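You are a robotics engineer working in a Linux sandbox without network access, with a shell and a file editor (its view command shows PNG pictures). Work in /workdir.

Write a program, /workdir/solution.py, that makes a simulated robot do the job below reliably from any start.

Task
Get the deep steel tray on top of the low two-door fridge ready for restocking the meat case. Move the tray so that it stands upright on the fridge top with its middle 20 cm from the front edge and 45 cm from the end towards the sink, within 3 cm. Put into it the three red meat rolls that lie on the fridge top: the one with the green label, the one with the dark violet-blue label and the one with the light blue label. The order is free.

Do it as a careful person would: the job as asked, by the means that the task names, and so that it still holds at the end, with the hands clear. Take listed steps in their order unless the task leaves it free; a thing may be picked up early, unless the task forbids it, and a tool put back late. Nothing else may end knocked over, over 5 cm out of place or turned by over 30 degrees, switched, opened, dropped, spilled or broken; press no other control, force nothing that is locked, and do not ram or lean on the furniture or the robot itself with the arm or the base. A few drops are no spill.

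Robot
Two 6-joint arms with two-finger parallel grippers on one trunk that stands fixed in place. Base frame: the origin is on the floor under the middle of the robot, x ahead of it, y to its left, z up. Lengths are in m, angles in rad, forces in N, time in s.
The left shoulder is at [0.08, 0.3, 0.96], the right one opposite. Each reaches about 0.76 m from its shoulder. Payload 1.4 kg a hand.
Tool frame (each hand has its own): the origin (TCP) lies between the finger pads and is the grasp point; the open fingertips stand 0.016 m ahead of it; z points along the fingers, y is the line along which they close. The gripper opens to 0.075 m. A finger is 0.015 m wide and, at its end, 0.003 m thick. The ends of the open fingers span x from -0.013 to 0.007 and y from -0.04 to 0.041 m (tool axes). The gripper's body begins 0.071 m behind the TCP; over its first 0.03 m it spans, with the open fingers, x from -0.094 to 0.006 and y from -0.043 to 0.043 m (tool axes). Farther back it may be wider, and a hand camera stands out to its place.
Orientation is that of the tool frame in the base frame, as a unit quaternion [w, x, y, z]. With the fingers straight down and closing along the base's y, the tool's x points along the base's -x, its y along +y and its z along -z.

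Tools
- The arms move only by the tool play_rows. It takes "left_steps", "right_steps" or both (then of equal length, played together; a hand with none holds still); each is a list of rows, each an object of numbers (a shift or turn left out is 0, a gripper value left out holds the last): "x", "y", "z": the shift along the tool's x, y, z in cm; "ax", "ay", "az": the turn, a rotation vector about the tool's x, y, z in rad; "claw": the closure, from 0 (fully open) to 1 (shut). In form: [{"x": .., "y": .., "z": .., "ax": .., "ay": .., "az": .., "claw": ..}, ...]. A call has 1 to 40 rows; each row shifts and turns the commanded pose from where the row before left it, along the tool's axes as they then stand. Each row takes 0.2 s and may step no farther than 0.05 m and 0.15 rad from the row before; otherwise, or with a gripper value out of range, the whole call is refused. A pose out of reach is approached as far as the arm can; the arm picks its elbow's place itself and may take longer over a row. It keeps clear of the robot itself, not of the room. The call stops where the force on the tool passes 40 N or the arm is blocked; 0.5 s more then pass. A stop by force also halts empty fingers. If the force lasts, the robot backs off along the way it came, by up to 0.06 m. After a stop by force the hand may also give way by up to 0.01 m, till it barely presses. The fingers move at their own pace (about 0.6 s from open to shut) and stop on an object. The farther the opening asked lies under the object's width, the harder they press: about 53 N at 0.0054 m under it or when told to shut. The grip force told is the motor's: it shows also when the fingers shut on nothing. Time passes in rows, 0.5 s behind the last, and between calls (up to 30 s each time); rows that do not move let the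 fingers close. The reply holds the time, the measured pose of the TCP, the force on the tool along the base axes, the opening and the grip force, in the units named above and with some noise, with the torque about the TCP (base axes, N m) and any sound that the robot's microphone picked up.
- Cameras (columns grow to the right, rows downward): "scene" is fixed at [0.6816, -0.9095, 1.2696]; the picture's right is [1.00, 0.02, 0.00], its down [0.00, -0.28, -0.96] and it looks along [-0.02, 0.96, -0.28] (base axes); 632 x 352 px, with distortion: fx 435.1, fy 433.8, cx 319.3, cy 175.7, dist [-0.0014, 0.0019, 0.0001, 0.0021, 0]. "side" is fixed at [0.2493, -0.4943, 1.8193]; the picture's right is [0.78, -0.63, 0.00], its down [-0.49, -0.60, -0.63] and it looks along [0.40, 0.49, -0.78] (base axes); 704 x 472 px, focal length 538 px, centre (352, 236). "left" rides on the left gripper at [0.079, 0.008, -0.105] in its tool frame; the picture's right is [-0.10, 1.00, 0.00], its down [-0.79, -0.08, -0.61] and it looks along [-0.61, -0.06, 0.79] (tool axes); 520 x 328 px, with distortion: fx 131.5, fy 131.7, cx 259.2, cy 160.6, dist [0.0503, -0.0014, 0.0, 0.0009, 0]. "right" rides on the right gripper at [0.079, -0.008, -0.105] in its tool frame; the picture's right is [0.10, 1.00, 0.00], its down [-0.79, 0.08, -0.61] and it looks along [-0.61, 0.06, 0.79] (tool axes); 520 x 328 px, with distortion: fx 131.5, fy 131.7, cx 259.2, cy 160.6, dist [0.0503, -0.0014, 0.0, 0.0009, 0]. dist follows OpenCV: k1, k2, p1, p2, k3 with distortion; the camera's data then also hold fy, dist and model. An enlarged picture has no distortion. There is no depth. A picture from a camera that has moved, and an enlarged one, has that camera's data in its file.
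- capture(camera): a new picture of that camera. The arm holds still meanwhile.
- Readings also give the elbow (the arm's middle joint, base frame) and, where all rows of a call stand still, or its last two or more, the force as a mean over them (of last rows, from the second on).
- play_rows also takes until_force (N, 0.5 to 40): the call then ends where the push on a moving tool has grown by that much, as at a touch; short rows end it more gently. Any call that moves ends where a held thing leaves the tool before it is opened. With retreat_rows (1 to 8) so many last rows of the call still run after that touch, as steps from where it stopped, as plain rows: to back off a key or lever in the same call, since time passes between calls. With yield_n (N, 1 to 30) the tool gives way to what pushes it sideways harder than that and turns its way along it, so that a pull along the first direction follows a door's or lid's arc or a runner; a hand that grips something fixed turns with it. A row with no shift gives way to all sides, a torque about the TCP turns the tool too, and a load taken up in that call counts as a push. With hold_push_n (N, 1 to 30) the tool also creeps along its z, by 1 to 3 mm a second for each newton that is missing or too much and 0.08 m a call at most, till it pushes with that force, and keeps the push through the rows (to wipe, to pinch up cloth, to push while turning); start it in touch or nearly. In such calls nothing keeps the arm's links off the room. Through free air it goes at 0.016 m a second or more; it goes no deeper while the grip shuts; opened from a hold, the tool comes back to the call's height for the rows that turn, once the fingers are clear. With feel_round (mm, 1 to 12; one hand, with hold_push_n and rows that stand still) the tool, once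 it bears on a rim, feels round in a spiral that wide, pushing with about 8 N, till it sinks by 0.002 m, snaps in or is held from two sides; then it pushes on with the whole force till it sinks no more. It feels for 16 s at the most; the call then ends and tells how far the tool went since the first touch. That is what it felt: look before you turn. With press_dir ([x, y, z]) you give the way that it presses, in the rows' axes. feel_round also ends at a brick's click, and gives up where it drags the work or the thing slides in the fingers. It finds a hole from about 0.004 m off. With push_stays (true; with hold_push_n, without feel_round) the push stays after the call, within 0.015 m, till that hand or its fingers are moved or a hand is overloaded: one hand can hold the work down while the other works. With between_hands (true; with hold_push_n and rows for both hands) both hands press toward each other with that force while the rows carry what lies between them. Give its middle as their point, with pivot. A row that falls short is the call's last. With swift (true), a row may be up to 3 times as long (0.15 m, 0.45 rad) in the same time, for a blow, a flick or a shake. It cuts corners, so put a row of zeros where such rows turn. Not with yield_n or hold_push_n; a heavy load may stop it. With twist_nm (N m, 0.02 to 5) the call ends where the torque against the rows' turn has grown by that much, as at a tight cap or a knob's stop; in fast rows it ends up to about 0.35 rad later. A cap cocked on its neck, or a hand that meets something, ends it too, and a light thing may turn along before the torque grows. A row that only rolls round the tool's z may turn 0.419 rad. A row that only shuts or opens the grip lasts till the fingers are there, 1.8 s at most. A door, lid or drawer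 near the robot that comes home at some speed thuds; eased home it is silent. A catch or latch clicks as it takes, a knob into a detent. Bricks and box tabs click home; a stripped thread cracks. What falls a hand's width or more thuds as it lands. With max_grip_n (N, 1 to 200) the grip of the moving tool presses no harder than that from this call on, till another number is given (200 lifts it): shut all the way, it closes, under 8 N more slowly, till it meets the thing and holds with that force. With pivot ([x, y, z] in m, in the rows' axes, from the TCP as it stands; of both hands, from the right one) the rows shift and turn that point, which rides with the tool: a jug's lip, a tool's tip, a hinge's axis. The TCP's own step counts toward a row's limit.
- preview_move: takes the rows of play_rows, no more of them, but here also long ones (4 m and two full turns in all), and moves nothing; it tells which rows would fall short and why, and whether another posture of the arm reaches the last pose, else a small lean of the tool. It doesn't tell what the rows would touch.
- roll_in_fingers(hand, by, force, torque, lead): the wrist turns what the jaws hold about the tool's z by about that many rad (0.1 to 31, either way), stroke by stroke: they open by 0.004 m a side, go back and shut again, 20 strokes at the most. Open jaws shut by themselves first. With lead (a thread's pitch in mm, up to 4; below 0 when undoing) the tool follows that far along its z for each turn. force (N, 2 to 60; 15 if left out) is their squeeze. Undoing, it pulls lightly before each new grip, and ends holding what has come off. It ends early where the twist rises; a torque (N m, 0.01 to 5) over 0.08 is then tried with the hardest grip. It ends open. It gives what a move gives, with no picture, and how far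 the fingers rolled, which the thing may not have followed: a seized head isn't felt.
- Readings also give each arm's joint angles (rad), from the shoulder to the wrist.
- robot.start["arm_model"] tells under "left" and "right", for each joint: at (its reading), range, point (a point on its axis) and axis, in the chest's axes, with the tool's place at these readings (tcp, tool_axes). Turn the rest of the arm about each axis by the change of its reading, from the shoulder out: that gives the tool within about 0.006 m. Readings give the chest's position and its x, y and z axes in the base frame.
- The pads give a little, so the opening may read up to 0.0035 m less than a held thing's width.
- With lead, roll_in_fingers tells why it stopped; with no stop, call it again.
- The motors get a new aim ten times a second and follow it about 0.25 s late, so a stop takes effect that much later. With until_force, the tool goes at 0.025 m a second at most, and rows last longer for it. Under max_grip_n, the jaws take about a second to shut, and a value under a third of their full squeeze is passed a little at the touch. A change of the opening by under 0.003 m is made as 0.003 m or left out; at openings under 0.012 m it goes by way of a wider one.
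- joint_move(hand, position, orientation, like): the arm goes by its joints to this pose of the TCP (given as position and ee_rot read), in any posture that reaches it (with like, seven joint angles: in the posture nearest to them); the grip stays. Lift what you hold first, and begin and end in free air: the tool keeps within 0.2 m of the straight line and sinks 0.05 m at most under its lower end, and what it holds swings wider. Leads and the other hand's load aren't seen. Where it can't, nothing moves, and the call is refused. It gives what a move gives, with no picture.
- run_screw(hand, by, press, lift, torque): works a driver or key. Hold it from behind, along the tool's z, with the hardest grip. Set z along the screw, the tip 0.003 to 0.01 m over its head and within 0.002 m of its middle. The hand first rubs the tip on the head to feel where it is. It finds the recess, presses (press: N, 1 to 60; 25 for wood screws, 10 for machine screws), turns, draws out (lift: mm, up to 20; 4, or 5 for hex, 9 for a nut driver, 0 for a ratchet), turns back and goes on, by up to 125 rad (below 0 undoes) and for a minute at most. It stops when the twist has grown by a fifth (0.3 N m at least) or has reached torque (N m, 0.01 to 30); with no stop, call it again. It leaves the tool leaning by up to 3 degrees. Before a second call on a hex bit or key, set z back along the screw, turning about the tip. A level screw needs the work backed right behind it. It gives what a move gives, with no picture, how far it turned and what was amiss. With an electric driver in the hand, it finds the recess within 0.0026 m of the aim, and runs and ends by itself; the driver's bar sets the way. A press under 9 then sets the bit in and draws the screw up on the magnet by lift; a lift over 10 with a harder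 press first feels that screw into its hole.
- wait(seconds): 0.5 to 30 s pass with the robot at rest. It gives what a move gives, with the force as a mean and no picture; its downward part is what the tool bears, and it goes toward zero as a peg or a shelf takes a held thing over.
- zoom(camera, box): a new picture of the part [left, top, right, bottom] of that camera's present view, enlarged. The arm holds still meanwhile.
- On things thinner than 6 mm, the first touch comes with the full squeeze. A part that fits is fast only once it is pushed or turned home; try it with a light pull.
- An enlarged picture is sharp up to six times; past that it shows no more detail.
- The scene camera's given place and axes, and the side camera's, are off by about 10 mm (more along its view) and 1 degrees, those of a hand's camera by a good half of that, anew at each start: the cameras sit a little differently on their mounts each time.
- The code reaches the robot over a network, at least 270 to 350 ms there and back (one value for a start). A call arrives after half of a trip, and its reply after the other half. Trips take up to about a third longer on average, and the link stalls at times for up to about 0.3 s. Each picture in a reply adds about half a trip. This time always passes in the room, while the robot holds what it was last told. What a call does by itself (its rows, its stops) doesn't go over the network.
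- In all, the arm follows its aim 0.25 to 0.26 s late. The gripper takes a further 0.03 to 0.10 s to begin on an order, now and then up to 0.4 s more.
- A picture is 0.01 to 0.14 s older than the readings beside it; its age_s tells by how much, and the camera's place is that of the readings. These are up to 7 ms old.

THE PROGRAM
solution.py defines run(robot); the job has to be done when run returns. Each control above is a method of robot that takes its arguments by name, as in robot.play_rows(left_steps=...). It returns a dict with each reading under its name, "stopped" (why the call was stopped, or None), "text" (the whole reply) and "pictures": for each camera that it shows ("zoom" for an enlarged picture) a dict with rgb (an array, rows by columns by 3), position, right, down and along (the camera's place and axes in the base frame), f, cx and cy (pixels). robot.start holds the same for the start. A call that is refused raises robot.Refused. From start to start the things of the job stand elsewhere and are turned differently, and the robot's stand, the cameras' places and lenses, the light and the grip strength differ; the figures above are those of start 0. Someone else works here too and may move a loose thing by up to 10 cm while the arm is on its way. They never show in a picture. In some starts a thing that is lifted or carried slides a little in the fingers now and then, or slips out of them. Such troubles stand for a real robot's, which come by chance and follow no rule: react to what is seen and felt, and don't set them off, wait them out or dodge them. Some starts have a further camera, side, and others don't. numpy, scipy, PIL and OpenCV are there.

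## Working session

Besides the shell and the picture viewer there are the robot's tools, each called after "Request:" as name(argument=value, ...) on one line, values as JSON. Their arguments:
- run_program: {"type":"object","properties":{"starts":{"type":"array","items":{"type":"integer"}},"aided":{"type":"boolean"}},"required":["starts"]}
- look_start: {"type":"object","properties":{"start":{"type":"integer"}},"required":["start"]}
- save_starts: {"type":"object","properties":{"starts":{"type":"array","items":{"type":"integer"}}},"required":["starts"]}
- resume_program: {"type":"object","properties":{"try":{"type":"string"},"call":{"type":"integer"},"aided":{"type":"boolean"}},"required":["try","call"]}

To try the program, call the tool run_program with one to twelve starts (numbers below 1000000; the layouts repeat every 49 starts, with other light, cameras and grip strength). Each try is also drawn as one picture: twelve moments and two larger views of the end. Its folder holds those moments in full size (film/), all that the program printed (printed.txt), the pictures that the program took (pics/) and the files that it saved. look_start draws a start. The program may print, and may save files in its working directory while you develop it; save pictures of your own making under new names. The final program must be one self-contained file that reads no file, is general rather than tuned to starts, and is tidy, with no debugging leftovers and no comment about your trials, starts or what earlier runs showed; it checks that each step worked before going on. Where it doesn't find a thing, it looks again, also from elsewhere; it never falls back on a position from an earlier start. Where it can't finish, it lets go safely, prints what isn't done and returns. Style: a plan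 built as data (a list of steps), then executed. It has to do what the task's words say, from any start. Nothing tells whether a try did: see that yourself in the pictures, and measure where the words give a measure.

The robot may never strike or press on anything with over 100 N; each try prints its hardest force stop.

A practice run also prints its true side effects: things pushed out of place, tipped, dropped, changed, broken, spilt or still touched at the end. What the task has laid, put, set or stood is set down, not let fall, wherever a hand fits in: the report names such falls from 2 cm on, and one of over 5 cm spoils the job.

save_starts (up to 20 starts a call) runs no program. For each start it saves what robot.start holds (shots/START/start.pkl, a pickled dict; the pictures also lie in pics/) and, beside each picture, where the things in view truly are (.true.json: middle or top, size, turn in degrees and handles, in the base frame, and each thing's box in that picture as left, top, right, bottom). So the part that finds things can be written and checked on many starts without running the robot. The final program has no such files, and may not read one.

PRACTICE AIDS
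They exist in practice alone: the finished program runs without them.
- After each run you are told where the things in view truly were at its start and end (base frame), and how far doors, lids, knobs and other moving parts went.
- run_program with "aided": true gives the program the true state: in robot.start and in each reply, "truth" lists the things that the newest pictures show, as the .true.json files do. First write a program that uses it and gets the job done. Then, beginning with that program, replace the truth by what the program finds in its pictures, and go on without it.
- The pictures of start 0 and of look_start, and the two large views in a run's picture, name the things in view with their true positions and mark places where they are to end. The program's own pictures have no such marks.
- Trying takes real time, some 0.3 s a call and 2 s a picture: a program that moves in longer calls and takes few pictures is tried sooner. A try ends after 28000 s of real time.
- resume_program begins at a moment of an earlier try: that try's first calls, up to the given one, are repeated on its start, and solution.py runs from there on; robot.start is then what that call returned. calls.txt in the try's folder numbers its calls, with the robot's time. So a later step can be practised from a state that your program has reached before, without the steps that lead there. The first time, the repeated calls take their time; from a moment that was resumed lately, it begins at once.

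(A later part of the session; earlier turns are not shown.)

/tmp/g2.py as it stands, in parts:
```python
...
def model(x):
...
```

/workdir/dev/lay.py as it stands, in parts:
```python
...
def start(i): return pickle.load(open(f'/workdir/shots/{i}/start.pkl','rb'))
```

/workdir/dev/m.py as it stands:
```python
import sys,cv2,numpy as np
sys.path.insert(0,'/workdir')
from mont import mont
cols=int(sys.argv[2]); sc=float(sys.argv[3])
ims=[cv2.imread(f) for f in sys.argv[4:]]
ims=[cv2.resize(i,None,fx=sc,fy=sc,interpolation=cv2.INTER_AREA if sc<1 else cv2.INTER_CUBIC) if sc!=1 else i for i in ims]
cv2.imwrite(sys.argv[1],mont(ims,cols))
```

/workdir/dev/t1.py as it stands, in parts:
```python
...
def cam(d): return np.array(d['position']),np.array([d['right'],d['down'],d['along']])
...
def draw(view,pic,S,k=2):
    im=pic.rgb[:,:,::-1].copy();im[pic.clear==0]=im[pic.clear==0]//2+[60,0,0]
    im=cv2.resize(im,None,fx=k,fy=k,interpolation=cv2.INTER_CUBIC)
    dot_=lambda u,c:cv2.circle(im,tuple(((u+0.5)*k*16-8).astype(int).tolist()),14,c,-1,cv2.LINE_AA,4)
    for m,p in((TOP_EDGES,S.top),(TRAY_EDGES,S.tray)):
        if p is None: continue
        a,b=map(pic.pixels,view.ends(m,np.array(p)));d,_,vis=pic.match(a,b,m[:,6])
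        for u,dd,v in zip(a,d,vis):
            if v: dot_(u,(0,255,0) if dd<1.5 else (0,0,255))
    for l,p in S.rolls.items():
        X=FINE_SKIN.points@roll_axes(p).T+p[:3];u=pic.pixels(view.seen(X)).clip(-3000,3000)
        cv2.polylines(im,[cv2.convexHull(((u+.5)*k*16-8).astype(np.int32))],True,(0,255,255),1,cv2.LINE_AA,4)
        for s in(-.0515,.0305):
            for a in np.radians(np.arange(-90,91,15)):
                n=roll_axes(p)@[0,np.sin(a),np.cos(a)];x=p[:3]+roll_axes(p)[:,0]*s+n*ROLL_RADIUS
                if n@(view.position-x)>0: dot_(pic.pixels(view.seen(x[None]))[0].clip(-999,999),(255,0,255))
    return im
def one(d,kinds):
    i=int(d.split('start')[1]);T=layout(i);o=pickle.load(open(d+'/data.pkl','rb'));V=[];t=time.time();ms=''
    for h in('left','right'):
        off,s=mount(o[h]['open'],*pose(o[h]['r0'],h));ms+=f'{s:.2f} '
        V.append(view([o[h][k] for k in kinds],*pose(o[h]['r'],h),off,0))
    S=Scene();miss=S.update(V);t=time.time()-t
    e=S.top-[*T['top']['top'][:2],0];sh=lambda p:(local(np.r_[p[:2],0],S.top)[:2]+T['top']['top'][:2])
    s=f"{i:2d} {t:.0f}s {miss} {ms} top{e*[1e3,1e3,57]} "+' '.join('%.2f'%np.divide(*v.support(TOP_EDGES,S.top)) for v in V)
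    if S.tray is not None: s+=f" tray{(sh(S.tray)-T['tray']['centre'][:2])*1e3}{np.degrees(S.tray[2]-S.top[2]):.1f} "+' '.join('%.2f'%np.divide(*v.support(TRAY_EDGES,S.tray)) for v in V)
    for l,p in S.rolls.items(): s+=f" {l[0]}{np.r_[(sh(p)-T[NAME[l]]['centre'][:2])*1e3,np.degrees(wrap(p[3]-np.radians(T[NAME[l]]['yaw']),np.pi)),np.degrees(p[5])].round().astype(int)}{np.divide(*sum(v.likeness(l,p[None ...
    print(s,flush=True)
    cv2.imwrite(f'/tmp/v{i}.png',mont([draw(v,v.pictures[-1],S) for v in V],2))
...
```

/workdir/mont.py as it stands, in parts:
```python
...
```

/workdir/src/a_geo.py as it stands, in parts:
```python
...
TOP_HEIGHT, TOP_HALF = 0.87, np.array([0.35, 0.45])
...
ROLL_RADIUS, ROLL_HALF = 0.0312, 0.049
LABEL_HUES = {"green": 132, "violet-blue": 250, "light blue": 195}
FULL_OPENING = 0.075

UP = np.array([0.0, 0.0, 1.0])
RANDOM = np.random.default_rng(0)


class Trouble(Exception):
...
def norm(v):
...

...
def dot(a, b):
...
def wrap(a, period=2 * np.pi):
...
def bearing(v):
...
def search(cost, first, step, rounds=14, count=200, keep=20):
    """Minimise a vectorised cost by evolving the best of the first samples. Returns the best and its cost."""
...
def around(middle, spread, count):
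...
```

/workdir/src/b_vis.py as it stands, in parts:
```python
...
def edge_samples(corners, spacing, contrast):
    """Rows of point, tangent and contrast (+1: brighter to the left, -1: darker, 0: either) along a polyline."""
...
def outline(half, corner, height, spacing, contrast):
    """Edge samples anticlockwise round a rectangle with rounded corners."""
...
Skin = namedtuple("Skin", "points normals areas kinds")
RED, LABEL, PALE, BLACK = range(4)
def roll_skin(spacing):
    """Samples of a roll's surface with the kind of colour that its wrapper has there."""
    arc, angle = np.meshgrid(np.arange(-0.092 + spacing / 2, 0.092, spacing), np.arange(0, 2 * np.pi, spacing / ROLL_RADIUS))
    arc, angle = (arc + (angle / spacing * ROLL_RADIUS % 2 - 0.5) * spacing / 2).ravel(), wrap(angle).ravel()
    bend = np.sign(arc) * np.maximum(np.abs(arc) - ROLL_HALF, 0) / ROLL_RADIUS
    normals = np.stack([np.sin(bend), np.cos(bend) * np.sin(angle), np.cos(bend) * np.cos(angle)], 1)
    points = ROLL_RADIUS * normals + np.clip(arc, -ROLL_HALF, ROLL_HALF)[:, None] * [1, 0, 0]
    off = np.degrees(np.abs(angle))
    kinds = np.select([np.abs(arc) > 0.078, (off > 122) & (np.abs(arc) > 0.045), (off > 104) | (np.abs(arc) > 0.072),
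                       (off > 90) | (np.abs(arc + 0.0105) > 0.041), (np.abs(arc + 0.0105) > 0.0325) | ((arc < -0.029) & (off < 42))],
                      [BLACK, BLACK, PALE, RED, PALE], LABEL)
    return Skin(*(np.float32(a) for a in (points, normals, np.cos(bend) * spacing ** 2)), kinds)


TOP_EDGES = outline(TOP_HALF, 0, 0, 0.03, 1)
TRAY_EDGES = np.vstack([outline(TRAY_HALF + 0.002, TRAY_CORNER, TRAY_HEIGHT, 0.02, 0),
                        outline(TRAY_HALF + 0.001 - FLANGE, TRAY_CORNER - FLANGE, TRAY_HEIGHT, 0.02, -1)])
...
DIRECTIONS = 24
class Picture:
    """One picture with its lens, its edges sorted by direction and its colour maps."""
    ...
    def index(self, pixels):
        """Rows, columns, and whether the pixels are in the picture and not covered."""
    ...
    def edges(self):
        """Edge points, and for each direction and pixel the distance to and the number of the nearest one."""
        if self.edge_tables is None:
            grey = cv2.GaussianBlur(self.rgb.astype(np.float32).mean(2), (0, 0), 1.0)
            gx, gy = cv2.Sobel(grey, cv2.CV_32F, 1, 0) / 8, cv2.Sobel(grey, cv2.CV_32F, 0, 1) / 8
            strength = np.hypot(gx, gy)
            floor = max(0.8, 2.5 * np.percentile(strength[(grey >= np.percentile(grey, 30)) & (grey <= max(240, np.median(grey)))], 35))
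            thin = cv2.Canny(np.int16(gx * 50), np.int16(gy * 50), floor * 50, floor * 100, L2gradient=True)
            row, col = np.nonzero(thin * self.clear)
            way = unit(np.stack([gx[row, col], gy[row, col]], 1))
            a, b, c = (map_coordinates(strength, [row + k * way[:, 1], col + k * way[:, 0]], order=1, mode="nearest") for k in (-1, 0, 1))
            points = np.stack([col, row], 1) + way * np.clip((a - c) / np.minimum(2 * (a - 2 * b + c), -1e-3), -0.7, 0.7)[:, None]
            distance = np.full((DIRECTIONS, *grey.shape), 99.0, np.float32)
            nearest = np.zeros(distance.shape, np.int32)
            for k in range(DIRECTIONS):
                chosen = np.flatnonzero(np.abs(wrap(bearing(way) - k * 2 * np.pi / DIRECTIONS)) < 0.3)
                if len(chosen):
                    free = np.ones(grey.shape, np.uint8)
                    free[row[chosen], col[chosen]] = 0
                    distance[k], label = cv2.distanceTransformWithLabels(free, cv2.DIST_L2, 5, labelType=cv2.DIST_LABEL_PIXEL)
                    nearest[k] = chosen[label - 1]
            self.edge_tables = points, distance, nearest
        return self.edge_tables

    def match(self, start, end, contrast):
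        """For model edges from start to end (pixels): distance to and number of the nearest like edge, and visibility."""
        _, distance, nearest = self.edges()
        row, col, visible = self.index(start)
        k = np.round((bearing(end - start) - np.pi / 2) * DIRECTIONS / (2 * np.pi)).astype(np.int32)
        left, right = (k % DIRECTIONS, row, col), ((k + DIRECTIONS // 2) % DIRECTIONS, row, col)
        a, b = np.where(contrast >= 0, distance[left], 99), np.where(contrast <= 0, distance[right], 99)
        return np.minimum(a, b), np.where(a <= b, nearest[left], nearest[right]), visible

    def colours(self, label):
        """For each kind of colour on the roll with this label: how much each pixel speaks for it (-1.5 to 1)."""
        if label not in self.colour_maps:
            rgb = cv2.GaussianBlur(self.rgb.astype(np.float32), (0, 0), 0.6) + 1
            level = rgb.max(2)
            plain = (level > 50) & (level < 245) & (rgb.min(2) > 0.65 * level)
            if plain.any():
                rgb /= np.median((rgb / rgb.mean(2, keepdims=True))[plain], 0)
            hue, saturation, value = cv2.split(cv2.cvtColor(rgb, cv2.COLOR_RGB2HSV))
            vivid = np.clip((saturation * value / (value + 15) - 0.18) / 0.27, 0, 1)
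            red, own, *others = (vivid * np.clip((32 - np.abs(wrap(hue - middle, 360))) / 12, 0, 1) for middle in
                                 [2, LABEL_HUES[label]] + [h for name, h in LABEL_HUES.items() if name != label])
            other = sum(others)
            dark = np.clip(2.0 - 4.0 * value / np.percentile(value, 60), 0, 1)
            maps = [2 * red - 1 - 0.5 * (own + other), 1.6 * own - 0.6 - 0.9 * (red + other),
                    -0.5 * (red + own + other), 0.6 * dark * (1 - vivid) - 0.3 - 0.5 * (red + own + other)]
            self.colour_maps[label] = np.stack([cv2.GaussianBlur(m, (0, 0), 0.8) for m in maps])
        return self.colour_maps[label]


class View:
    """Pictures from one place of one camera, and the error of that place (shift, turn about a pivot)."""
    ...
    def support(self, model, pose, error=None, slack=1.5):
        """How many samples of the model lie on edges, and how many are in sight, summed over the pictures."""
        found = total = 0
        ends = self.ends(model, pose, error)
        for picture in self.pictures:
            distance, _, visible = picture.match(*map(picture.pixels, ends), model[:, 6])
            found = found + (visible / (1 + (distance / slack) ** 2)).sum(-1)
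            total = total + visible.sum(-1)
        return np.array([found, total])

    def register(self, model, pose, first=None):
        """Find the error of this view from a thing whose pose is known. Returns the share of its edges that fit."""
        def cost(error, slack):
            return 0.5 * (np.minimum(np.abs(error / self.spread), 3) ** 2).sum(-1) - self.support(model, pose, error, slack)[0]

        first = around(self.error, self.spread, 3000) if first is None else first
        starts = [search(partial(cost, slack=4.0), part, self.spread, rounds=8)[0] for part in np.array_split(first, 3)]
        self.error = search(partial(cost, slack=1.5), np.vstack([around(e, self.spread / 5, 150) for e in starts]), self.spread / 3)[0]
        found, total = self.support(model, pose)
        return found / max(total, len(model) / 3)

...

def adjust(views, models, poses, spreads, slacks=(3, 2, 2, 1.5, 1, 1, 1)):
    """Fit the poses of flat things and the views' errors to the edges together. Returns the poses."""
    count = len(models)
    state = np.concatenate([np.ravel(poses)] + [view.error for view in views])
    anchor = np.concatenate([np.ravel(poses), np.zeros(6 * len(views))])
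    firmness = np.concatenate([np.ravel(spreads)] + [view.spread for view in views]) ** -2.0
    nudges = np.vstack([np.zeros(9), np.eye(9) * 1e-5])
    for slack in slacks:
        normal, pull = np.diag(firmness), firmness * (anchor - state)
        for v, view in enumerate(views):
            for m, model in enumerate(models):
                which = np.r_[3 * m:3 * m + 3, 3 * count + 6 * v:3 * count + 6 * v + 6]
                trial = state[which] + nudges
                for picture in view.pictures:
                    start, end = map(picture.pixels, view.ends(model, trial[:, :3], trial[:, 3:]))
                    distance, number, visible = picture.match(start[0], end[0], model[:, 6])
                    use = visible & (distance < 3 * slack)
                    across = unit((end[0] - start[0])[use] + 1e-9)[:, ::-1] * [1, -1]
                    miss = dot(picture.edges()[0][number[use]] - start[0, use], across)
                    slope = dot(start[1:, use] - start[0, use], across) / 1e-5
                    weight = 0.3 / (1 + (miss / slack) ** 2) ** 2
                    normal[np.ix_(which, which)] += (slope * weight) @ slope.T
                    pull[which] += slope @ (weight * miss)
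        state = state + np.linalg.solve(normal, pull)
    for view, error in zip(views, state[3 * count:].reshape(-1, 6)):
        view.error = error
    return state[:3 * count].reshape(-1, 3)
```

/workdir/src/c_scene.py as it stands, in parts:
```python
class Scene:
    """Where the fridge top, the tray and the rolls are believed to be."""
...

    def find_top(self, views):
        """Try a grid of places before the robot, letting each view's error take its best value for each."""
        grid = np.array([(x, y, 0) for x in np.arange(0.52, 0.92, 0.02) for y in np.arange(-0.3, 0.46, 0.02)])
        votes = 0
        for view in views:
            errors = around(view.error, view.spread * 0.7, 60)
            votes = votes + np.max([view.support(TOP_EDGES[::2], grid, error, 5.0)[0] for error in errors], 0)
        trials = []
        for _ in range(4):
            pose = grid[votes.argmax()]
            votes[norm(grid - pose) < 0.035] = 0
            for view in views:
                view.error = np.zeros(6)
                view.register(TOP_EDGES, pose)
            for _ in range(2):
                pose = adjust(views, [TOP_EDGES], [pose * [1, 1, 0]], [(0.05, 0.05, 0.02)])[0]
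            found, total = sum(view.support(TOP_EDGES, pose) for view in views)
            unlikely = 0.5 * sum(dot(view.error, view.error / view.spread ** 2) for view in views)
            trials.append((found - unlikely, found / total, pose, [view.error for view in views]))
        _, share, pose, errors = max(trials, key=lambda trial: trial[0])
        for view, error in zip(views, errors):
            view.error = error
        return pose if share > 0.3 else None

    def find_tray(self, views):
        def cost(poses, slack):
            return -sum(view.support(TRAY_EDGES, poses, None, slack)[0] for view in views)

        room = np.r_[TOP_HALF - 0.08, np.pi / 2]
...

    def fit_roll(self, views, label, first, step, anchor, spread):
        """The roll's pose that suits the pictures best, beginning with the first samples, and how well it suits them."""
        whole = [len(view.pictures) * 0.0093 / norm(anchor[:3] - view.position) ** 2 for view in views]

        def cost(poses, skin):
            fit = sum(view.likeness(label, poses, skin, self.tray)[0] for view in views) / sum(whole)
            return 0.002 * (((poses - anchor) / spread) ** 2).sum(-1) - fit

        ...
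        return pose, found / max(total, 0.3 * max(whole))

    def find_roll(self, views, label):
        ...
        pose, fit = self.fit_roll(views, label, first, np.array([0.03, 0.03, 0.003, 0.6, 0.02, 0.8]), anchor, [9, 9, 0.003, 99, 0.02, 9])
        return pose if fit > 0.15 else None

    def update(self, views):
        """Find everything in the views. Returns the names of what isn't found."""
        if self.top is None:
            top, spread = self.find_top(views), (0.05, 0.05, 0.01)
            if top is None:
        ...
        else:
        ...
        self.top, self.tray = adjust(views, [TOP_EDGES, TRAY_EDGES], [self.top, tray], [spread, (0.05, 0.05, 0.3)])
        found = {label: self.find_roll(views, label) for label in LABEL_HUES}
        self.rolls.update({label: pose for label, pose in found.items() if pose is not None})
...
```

View /tmp/m.png

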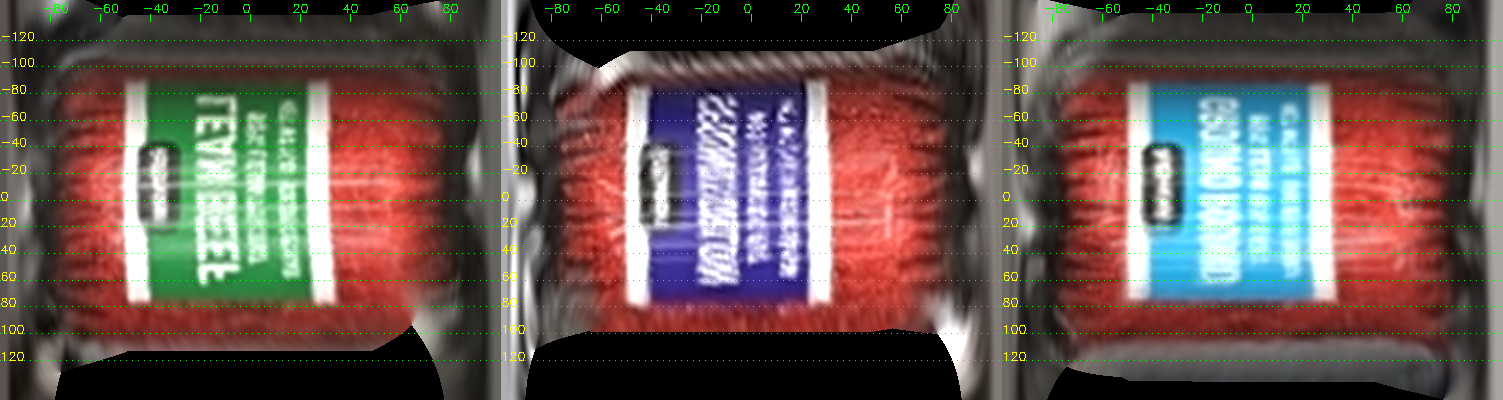

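```bash
cd /workdir; python3 - <<'E'
import re
p='src/b_vis.py';s=open(p).read()
a=s.index('    off = np.degrees(np.abs(angle))');b=s.index('    return Skin(')
s=s[:a]+'''    angle, on_label = np.degrees(angle), (np.abs(np.degrees(angle) + 6) < 82) & (np.abs(arc + 0.0085) < 0.041)
    logo = (arc < -0.028) & (np.abs(angle + 11) < 31)
    kinds = np.select([(np.abs(arc) > 0.079) | ((np.abs(angle) > 122) & (np.abs(arc) > 0.045)),
                       (np.abs(angle - 2) > 103) | (np.abs(arc) > 0.074), ~on_label, (np.abs(arc + 0.0085) > 0.0325) | logo],
                      [BLACK, PALE, RED, PALE], LABEL)
'''+s[b:]
s=s.replace("TOP_EDGES = outline(TOP_HALF, 0, 0, 0.03, 1)","""TOP_EDGES = np.vstack([outline(TOP_HALF - [0.004, 0.001], 0, 0, 0.03, 1),
                       edge_samples(np.array([(-TOP_HALF[0], y, -0.037) for y in (0.44, -0.44)]), 0.04, 0)])""")
s=s.replace("1.6 * own - 0.6 - 0.9 * (red + other)","1.4 * own - 0.4 - 0.9 * (red + other)")
s=s.replace("first = around(self.error, self.spread, 3000) if first is None else first","first = self.spread * RANDOM.uniform(-1, 1, (6000, 6)) * np.repeat([1, 2.5], 3) if first is None else first")
open(p,'w').write(s)
p='dev/t1.py';s=open(p).read()
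s=s.replace("    S=Scene();miss=S.update(V)","""    F=[View([Picture(d)],*cam(d),cam(d)[0],(.01,.015)) for c,d in start(i)['pictures'].items() if c in sys.argv[2].split(',')]
    S=Scene();S.top=S.find_top(V+F);miss=S.update(V)""")
open(p,'w').write(s)
p='src/c_scene.py';s=open(p).read()
s=s.replace("fit > 0.15","fit > 0.08")
open(p,'w').write(s)
E
export OMP_NUM_THREADS=1 OPENBLAS_NUM_THREADS=1; python3 dev/t1.py wide,zoom scene | cut -c1-220
```

```text
16 14s [] 0.88 0.86  top[-5.4  9.6 -0.2] 0.68 0.67 tray[-0.9 -2.3]-0.1 0.69 0.45 g[ 4 -2  1 18]0.20 v[2 3 1 3]0.29 l[ 4  0 -2 15]0.18
23 14s [] 0.90 0.90  top[-0.9  5.7 -0.2] 0.73 0.80 tray[ 1.2 -1.5]-0.1 0.79 0.47 g[ 5  0  1 14]0.32 v[ 3  2 -1 12]0.42 l[ 4  1 -1  8]0.27
26 13s [] 0.90 0.88  top[ 2.1 -2.8 -0.2] 0.79 0.83 tray[0.2 0.2]-0.0 0.73 0.74 g[ 3 -1  0 14]0.29 v[ 3 -2  0 12]0.33 l[ 8 -2 -3 36]0.22
22 13s [] 0.89 0.93  top[-3.5 -0.8 -0. ] 0.74 0.77 tray[ 1.5 -1.8]-0.2 0.73 0.74 g[ 4 -1 -2 11]0.28 v[ 3 -3  0 12]0.39 l[ 5 -1 -1 17]0.21
37 12s [] 0.89 0.92  top[ 1.4 -2.4 -0.4] 0.67 0.77 tray[ 0.1 15.8]-0.1 0.60 0.64 g[ 5 -1 -1 14]0.23 v[ 3  7  1 13]0.36 l[ 2 -1  0  3]0.16
 3 13s [] 0.91 0.90  top[-3.6 12.1  0.3] 0.72 0.73 tray[3.3 7.7]-0.0 0.59 0.73 g[ 3 -1  0 11]0.17 v[ 1 -3  0 15]0.31 l[ 1 -3  1  5]0.17
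32 11s [] 0.89 0.93  top[2.3 0.9 0.2] 0.75 0.70 tray[-0.7 -1.1]-0.0 0.70 0.72 g[ 0 -1  0 19]0.27 v[ 3 -4  0 16]0.39 l[4 0 1 1]0.24
40 12s [] 0.91 0.89  top[-0.6 -5.4 -0.5] 0.73 0.83 tray[0.2 0.1]0.1 0.72 0.70 g[ 4 -1  0 15]0.30 v[ 3 -2 -1 16]0.28 l[11  0  0 13]0.29
48 11s [] 0.90 0.91  top[-0.5  1.7  0.1] 0.71 0.70 tray[ 0.3 -1.2]0.2 0.69 0.71 g[ 3  1  2 10]0.15 v[ 2 -1  0 16]0.36 l[ 7 -1  1 27]0.26
44 12s ['the roll with the light blue label'] 0.90 0.88  top[ 3.6 -9.9 -0.6] 0.67 0.73 tray[-0.5  2.1]0.2 0.68 0.65 g[4 3 3 2]0.22 v[ 2  3  0 12]0.33
 8 11s [] 0.92 0.92  top[-3.5 10.6  0.1] 0.69 0.71 tray[7.6 5.6]-2.3 0.58 0.73 g[ 3 -2  0 11]0.30 v[ 2 -3  0 14]0.35 l[ 7 -3 -1 31]0.27
46 12s [] 0.90 0.92  top[-2.   5.8 -0.2] 0.63 0.79 tray[ 2.  -2.9]0.0 0.70 0.67 g[ 1 -1  0 13]0.29 v[ 1  0 -1 10]0.19 l[ 2 -1  2  8]0.29
```

```bash
cd /workdir; python3 dev/m.py /tmp/m.png 1 0.9 /tmp/v37.png /tmp/v8.png /tmp/v44.png
```

```text
(no output)
```

View /tmp/m.png

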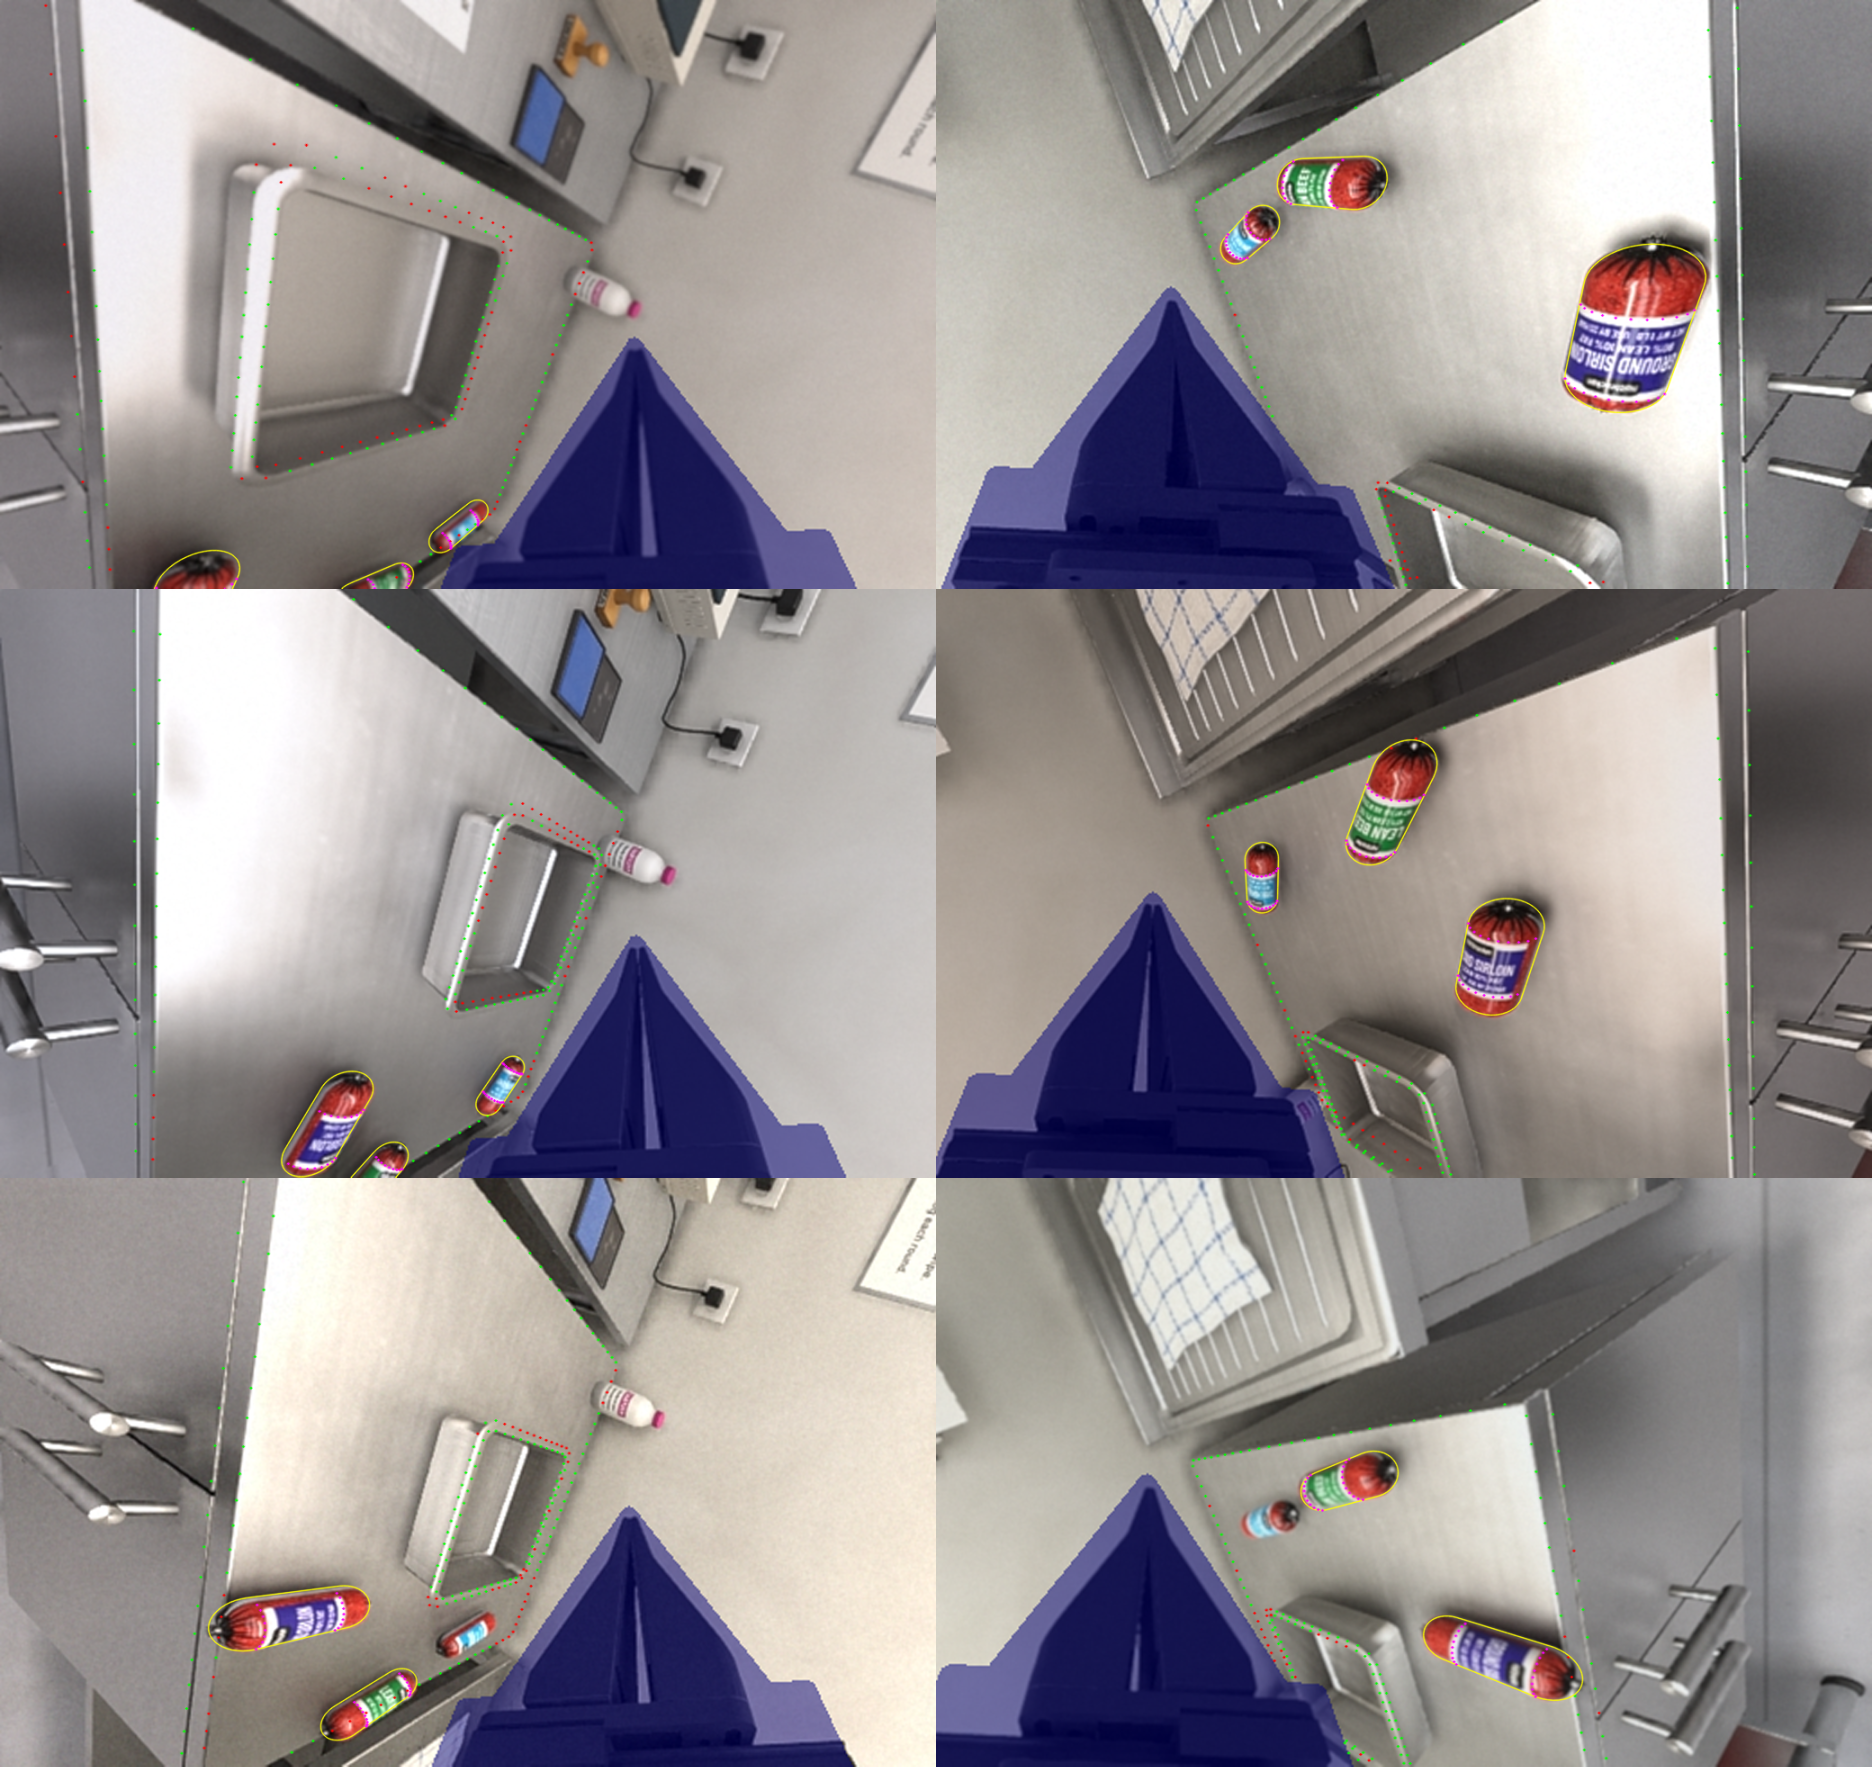

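```bash
cd /workdir; python3 - <<'E'
p='src/b_vis.py';s=open(p).read()
s=s.replace("self.edge_tables = points, distance, nearest","self.edge_tables = points, np.minimum(b / (4 * floor), 1) ** 0.7, distance, nearest")
s=s.replace('"""Edge points, and for each direction','"""Edge points, their weights, and for each direction')
a=s.index('    def match(');b=s.index('    def colours(')
s=s[:a]+'''    def match(self, start, end, contrast, slack):
        """For model edges from start to end (pixels): how well a like edge fits, its place, and their visibility."""
        points, weights, distance, nearest = self.edges()
        row, col, visible = self.index(start)
        k = np.round((bearing(end - start) - np.pi / 2) * DIRECTIONS / (2 * np.pi)).astype(np.int32)
        left, right = (k % DIRECTIONS, row, col), ((k + DIRECTIONS // 2) % DIRECTIONS, row, col)
        a, b = np.where(contrast >= 0, distance[left], 99), np.where(contrast <= 0, distance[right], 99)
        number = np.where(a <= b, nearest[left], nearest[right])
        reach = slack ** 2 * (0.7 + 0.06 * dot(end - start, end - start))
        return visible * weights[number] / (1 + np.minimum(a, b) ** 2 / reach), number, visible

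'''+s[b:]
s=s.replace('''            distance, _, visible = picture.match(*map(picture.pixels, ends), model[:, 6])
            found = found + (visible / (1 + (distance / slack) ** 2)).sum(-1)
''','''            fit, _, visible = picture.match(*map(picture.pixels, ends), model[:, 6], slack)
            found = found + fit.sum(-1)
''')
s=s.replace('''                    distance, number, visible = picture.match(start[0], end[0], model[:, 6])
                    use = visible & (distance < 3 * slack)
''','''                    fit, number, _ = picture.match(start[0], end[0], model[:, 6], slack)
                    use = fit > 0.05
''')
s=s.replace("weight = 0.3 / (1 + (miss / slack) ** 2) ** 2","weight = 0.5 * fit[use] ** 2 / (0.7 + 0.06 * dot(end[0] - start[0], end[0] - start[0])[use])")
s=s.replace("how well a like edge fits, its place,","how well a like edge fits, its number,").replace("points, weights, distance, nearest = self.edges()","_, weights, distance, nearest = self.edges()")
s=s.replace("slacks=(3, 2, 2, 1.5, 1, 1, 1)","slacks=(3, 2, 2, 1.5, 1.5, 1.2, 1.2)")
a=s.index("            vivid = np.clip(");b=s.index("            self.colour_maps[label] = ")
s=s[:a]+'''            saturation *= value / (value + 15)
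            shares = {name: np.clip((saturation / full - 0.4) / 0.6, 0, 1) * np.clip((32 - np.abs(wrap(hue - middle, 360))) / 12, 0, 1)
                      for name, (middle, full) in dict(LABELS, red=MEAT).items()}
            red, own, coloured = shares["red"], shares[label], sum(shares.values())
            dark = np.clip(2.0 - 4.0 * value / np.percentile(value, 60), 0, 1) * np.maximum(1 - coloured, 0)
            maps = [2.5 * red - 1 - 0.5 * coloured, 2.3 * own - 0.4 - 0.9 * coloured, -0.5 * coloured, 0.6 * dark - 0.3 - 0.5 * coloured]
'''+s[b:]
open(p,'w').write(s)
p='src/a_geo.py';s=open(p).read()
s=s.replace('''LABEL_HUES = {"green": 132, "violet-blue": 250, "light blue": 195}\n''','''FULL_OPENING = 0.075

# Hue (degrees) and the saturation at which a colour counts in full.
LABELS = {"green": (132, 0.36), "violet-blue": (250, 0.48), "light blue": (195, 0.32)}
MEAT = (2, 0.48)
''').replace("MEAT = (2, 0.48)\nFULL_OPENING = 0.075\n","MEAT = (2, 0.48)\n")
open(p,'w').write(s)
p='src/c_scene.py';s=open(p).read()
s=s.replace("LABEL_HUES","LABELS")
a=s.index("    def find_top");b=s.index("    def fit_roll")
s=s[:a]+'''    def find_top(self, views):
        """Try a grid of places before the robot, letting each view's error take its best value for each."""
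        grid = np.array([(x, y, 0) for x in np.arange(0.52, 0.92, 0.02) for y in np.arange(-0.3, 0.46, 0.02)])
        votes = sum(np.max([view.support(TOP_EDGES[::3], grid, error, 5.0)[0] for error in around(np.zeros(6), view.spread * 0.7, 40)], 0) for view in views)
        trials = []
        for _ in range(3):
            pose = grid[votes.argmax()]
            votes[norm(grid - pose) < 0.035] = 0
            for view in views:
                view.register(TOP_EDGES, pose)
            trials.append(([pose], [view.error for view in views]))
        pose = best_adjusted(views, [TOP_EDGES], trials, [(0.05, 0.05, 0.01)])[0]
        found, total = sum(view.support(TOP_EDGES, pose) for view in views)
        return pose if found > 0.25 * total else None

    def find_tray(self, views):
        def cost(poses):
            return -sum(view.support(TRAY_EDGES, poses, None, 4.0)[0] for view in views)

        room = np.r_[TOP_HALF - 0.08, np.pi / 2]
        first = self.top + RANDOM.uniform(-room, room, (6000, 3)) * np.where(RANDOM.random((6000, 1)) < 0.5, [1, 1, 0.1], 1)
        starts = [search(cost, part, [0.03, 0.03, 0.2], rounds=8, count=100)[0] for part in np.array_split(first, 3)]
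        trials = [([self.top, pose], [view.error for view in views]) for start in starts for pose in around(start, [0.008, 0.01, 0.03], 5)]
        pose = best_adjusted(views, [TOP_EDGES, TRAY_EDGES], trials, [(1e-4, 1e-4, 1e-4), (0.05, 0.05, 0.3)])[1]
        found, total = max((view.support(TRAY_EDGES, pose) for view in views), key=lambda support: support[0])
        return np.r_[pose[:2], wrap(pose[2], np.pi)] if found > 0.27 * max(total, len(TRAY_EDGES) * 0.7) else None

'''+s[b:]
a=s.index("        if self.top is None:\n");b=s.index("        found = {label")
s=s[:a]+'''        views = [view for view in views if view.register(TOP_EDGES, self.top) > 0.2]
        tray = self.find_tray(views) if views else None
        if tray is None:
            return ["the tray"]
        self.tray = tray
'''+s[b:]
open(p,'w').write(s)
open('src/b_vis.py','a').write('''def best_adjusted(views, models, trials, spreads):
    """Adjust from each trial's poses and errors, and keep the result that explains the edges best."""
    results = []
    for poses, errors in trials:
        for view, error in zip(views, errors):
            view.error = error
        poses = adjust(views, models, poses, spreads)
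        merit = sum(view.support(model, pose)[0] for view in views for model, pose in zip(models, poses))
        results.append((merit - 0.5 * sum(norm(view.error / view.spread) ** 2 for view in views), poses, [view.error for view in views]))
    _, poses, errors = max(results, key=lambda result: result[0])
    for view, error in zip(views, errors):
        view.error = error
    return poses


''')
p='dev/t1.py';s=open(p).read()
s=s.replace("d,_,vis=pic.match(a,b,m[:,6])","d,_,vis=pic.match(a,b,m[:,6],1.5)").replace("(0,255,0) if dd<1.5 else (0,0,255)","(0,255,0) if dd>.5 else (0,200,255) if dd>.25 else (0,0,255)")
open(p,'w').write(s)
E
export OMP_NUM_THREADS=1 OPENBLAS_NUM_THREADS=1; python3 dev/t1.py wide,zoom scene | cut -c1-220;  python3 dev/t1.py wide scene | cut -c1-220
```

```text
16 11s [] 0.92 0.91  top[-4.5 -0.5 -0. ] 0.64 0.65 tray[ 0.1 -2. ]-0.1 0.64 0.61 g[ 1 -2  2 17]0.25 v[2 0 1 2]0.26 l[ 6  0 -1 29]0.25
23 11s [] 0.94 0.94  top[-2.2  3.1 -0.2] 0.68 0.73 tray[ 1. -0.]-0.0 0.77 0.76 g[ 2 -2 -1 11]0.38 v[ 2 -2 -1 14]0.39 l[ 4  1 -1 14]0.33
26 10s [] 0.95 0.93  top[ 0.8 -1.2  0. ] 0.74 0.75 tray[ 0.2 -0.6]-0.0 0.68 0.72 g[ 3 -2 -1 12]0.33 v[ 3 -3  0 13]0.29 l[10 -3 -3 40]0.28
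22 12s [] 0.93 0.96  top[-3.  -1.6  0. ] 0.70 0.72 tray[ 1.3 -2.1]-0.3 0.69 0.72 g[ 4 -1  1 14]0.34 v[ 2 -3 -1 11]0.35 l[ 1  0  0 17]0.22
 3 11s [] 0.95 0.94  top[-1.3  3.9  0.2] 0.69 0.67 tray[ 0.1 -1.7]0.1 0.66 0.71 g[ 4 -1 -1 12]0.23 v[ 2 -4  0 12]0.27 l[ 2 -5  1  1]0.20
37 11s [] 0.94 0.95  top[ 0.2  6.5 -0.3] 0.61 0.70 tray[ 1.6 -0.8]0.0 0.66 0.66 g[ 3 -1 -1 10]0.29 v[ 2  1  2 -3]0.33 l[-1 -4 -1  3]0.18
32 10s [] 0.94 0.96  top[ 2.8 -0.1  0.1] 0.67 0.64 tray[-0.8 -1.7]0.2 0.66 0.69 g[ 1 -1  1 20]0.32 v[ 3 -5  0 13]0.36 l[ 3 -1  1  9]0.30
40 11s [] 0.94 0.93  top[ 1.  -3.9 -0.3] 0.70 0.77 tray[ 0.1 -0.3]0.1 0.66 0.66 g[ 3 -2  0 14]0.34 v[ 3 -1  0 13]0.24 l[ 5 -1  2 17]0.35
44 11s [] 0.94 0.93  top[ 6.4 -0.9 -0.3] 0.60 0.64 tray[ 0.1 -0. ]0.1 0.65 0.66 g[3 1 1 8]0.28 v[ 2  0 -1 12]0.29 l[ 4 -2  0  7]0.13
48 11s [] 0.94 0.95  top[-2.8  3.   0. ] 0.65 0.66 tray[ 0.6 -1.8]0.0 0.63 0.69 g[3 1 2 9]0.22 v[ 2 -1  1 15]0.32 l[ 6 -1  1 30]0.32
46 11s [] 0.95 0.95  top[-1.9  4.8 -0.1] 0.58 0.74 tray[ 2.5 -3.1]0.0 0.70 0.63 g[ 0 -2  0 13]0.35 v[ 1 -1 -1  2]0.13 l[ 1 -1  2  8]0.33
 8 11s [] 0.96 0.95  top[-2.7 13.9 -0. ] 0.66 0.64 tray[ 2.2 -2.2]-0.3 0.65 0.68 g[ 2 -2  0 12]0.37 v[ 1 -3  1 16]0.31 l[ 8 -4 -1 35]0.32
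23 7s ['the roll with the green label', 'the roll with the violet-blue label', 'the roll with the light blue label'] 0.94 0.94  top[ 3.9 -6.7  0.2] 0.63 0.42 tray[0.1 1.7]-0.0 0.74 0.36
16 7s [] 0.92 0.91  top[-5.4 -0.4 -0.1] 0.60 0.65 tray[ 1.2 -3.8]-0.6 0.67 0.57 g[ 2 -1  1 18]0.20 v[2 0 1 2]0.25 l[ 4 -2 -2 38]0.19
22 8s [] 0.93 0.96  top[-1.8 -0.  -0. ] 0.69 0.74 tray[ 1.1 -2.7]-0.3 0.71 0.71 g[ 4 -1  0 11]0.33 v[ 3 -3  0 13]0.34 l[ 0 -1 -1 17]0.15
26 9s [] 0.95 0.92  top[ 2.9 -0.6  0.2] 0.71 0.78 tray[-0.8  1. ]-0.1 0.71 0.66 g[ 3 -1  0 14]0.30 v[ 3 -1  1 12]0.29 l[12 -4 -3 43]0.27
 3 9s [] 0.95 0.95  top[-0.9  5.4  0.1] 0.66 0.64 tray[ 0.4 -2.7]-0.1 0.69 0.73 g[ 4 -3 -2 22]0.21 v[ 1 -4  0 14]0.25 l[ 2 -6  2  0]0.13
37 9s [] 0.93 0.95  top[ 1.5  6.5 -0.3] 0.58 0.67 tray[-0.6 14.8]-0.1 0.58 0.64 g[4 0 2 7]0.28 v[ 3  7  2 -5]0.31 l[-10  -8   0   4]0.11
32 7s [] 0.94 0.96  top[-1.1 -0.3 -0.1] 0.66 0.62 tray[-1.6 -2.4]-0.2 0.65 0.62 g[ 1 -2 -2 22]0.27 v[ 2 -4 -1 15]0.33 l[ 1 -1  1  6]0.24
40 11s [] 0.94 0.93  top[ 1.2 -4.6 -0.2] 0.62 0.74 tray[-1.2  2.4]0.3 0.63 0.64 g[ 4 -3  0 12]0.31 v[ 3 -1  2 12]0.22 l[ 8 -2  3 23]0.30
44 8s ['the roll with the light blue label'] 0.94 0.93  top[ 4.6 -5.4 -0.3] 0.56 0.67 tray[-0.3  1.7]-0.1 0.65 0.59 g[ 6  1  3 -1]0.28 v[ 2  2  0 12]0.28
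48 8s [] 0.94 0.95  top[-3.9  2.1  0. ] 0.59 0.70 tray[ 0.3 -2.6]0.0 0.64 0.70 g[2 0 2 8]0.19 v[ 2 -1 -2 14]0.31 l[ 7 -2  2 32]0.28
46 10s [] 0.95 0.95  top[-0.9  4.7 -0.1] 0.57 0.74 tray[ 2.1 -3.2]-0.0 0.65 0.64 g[ 0 -1  0 19]0.31 v[ 1 -2 -2  3]0.11 l[2 0 2 9]0.30
 8 8s [] 0.96 0.95  top[-1.2 16.5 -0.1] 0.64 0.65 tray[ 3.  -4.2]-0.6 0.67 0.65 g[ 2 -3  0 12]0.37 v[ 1 -4 -1 16]0.28 l[ 6 -7 -2 38]0.29
```

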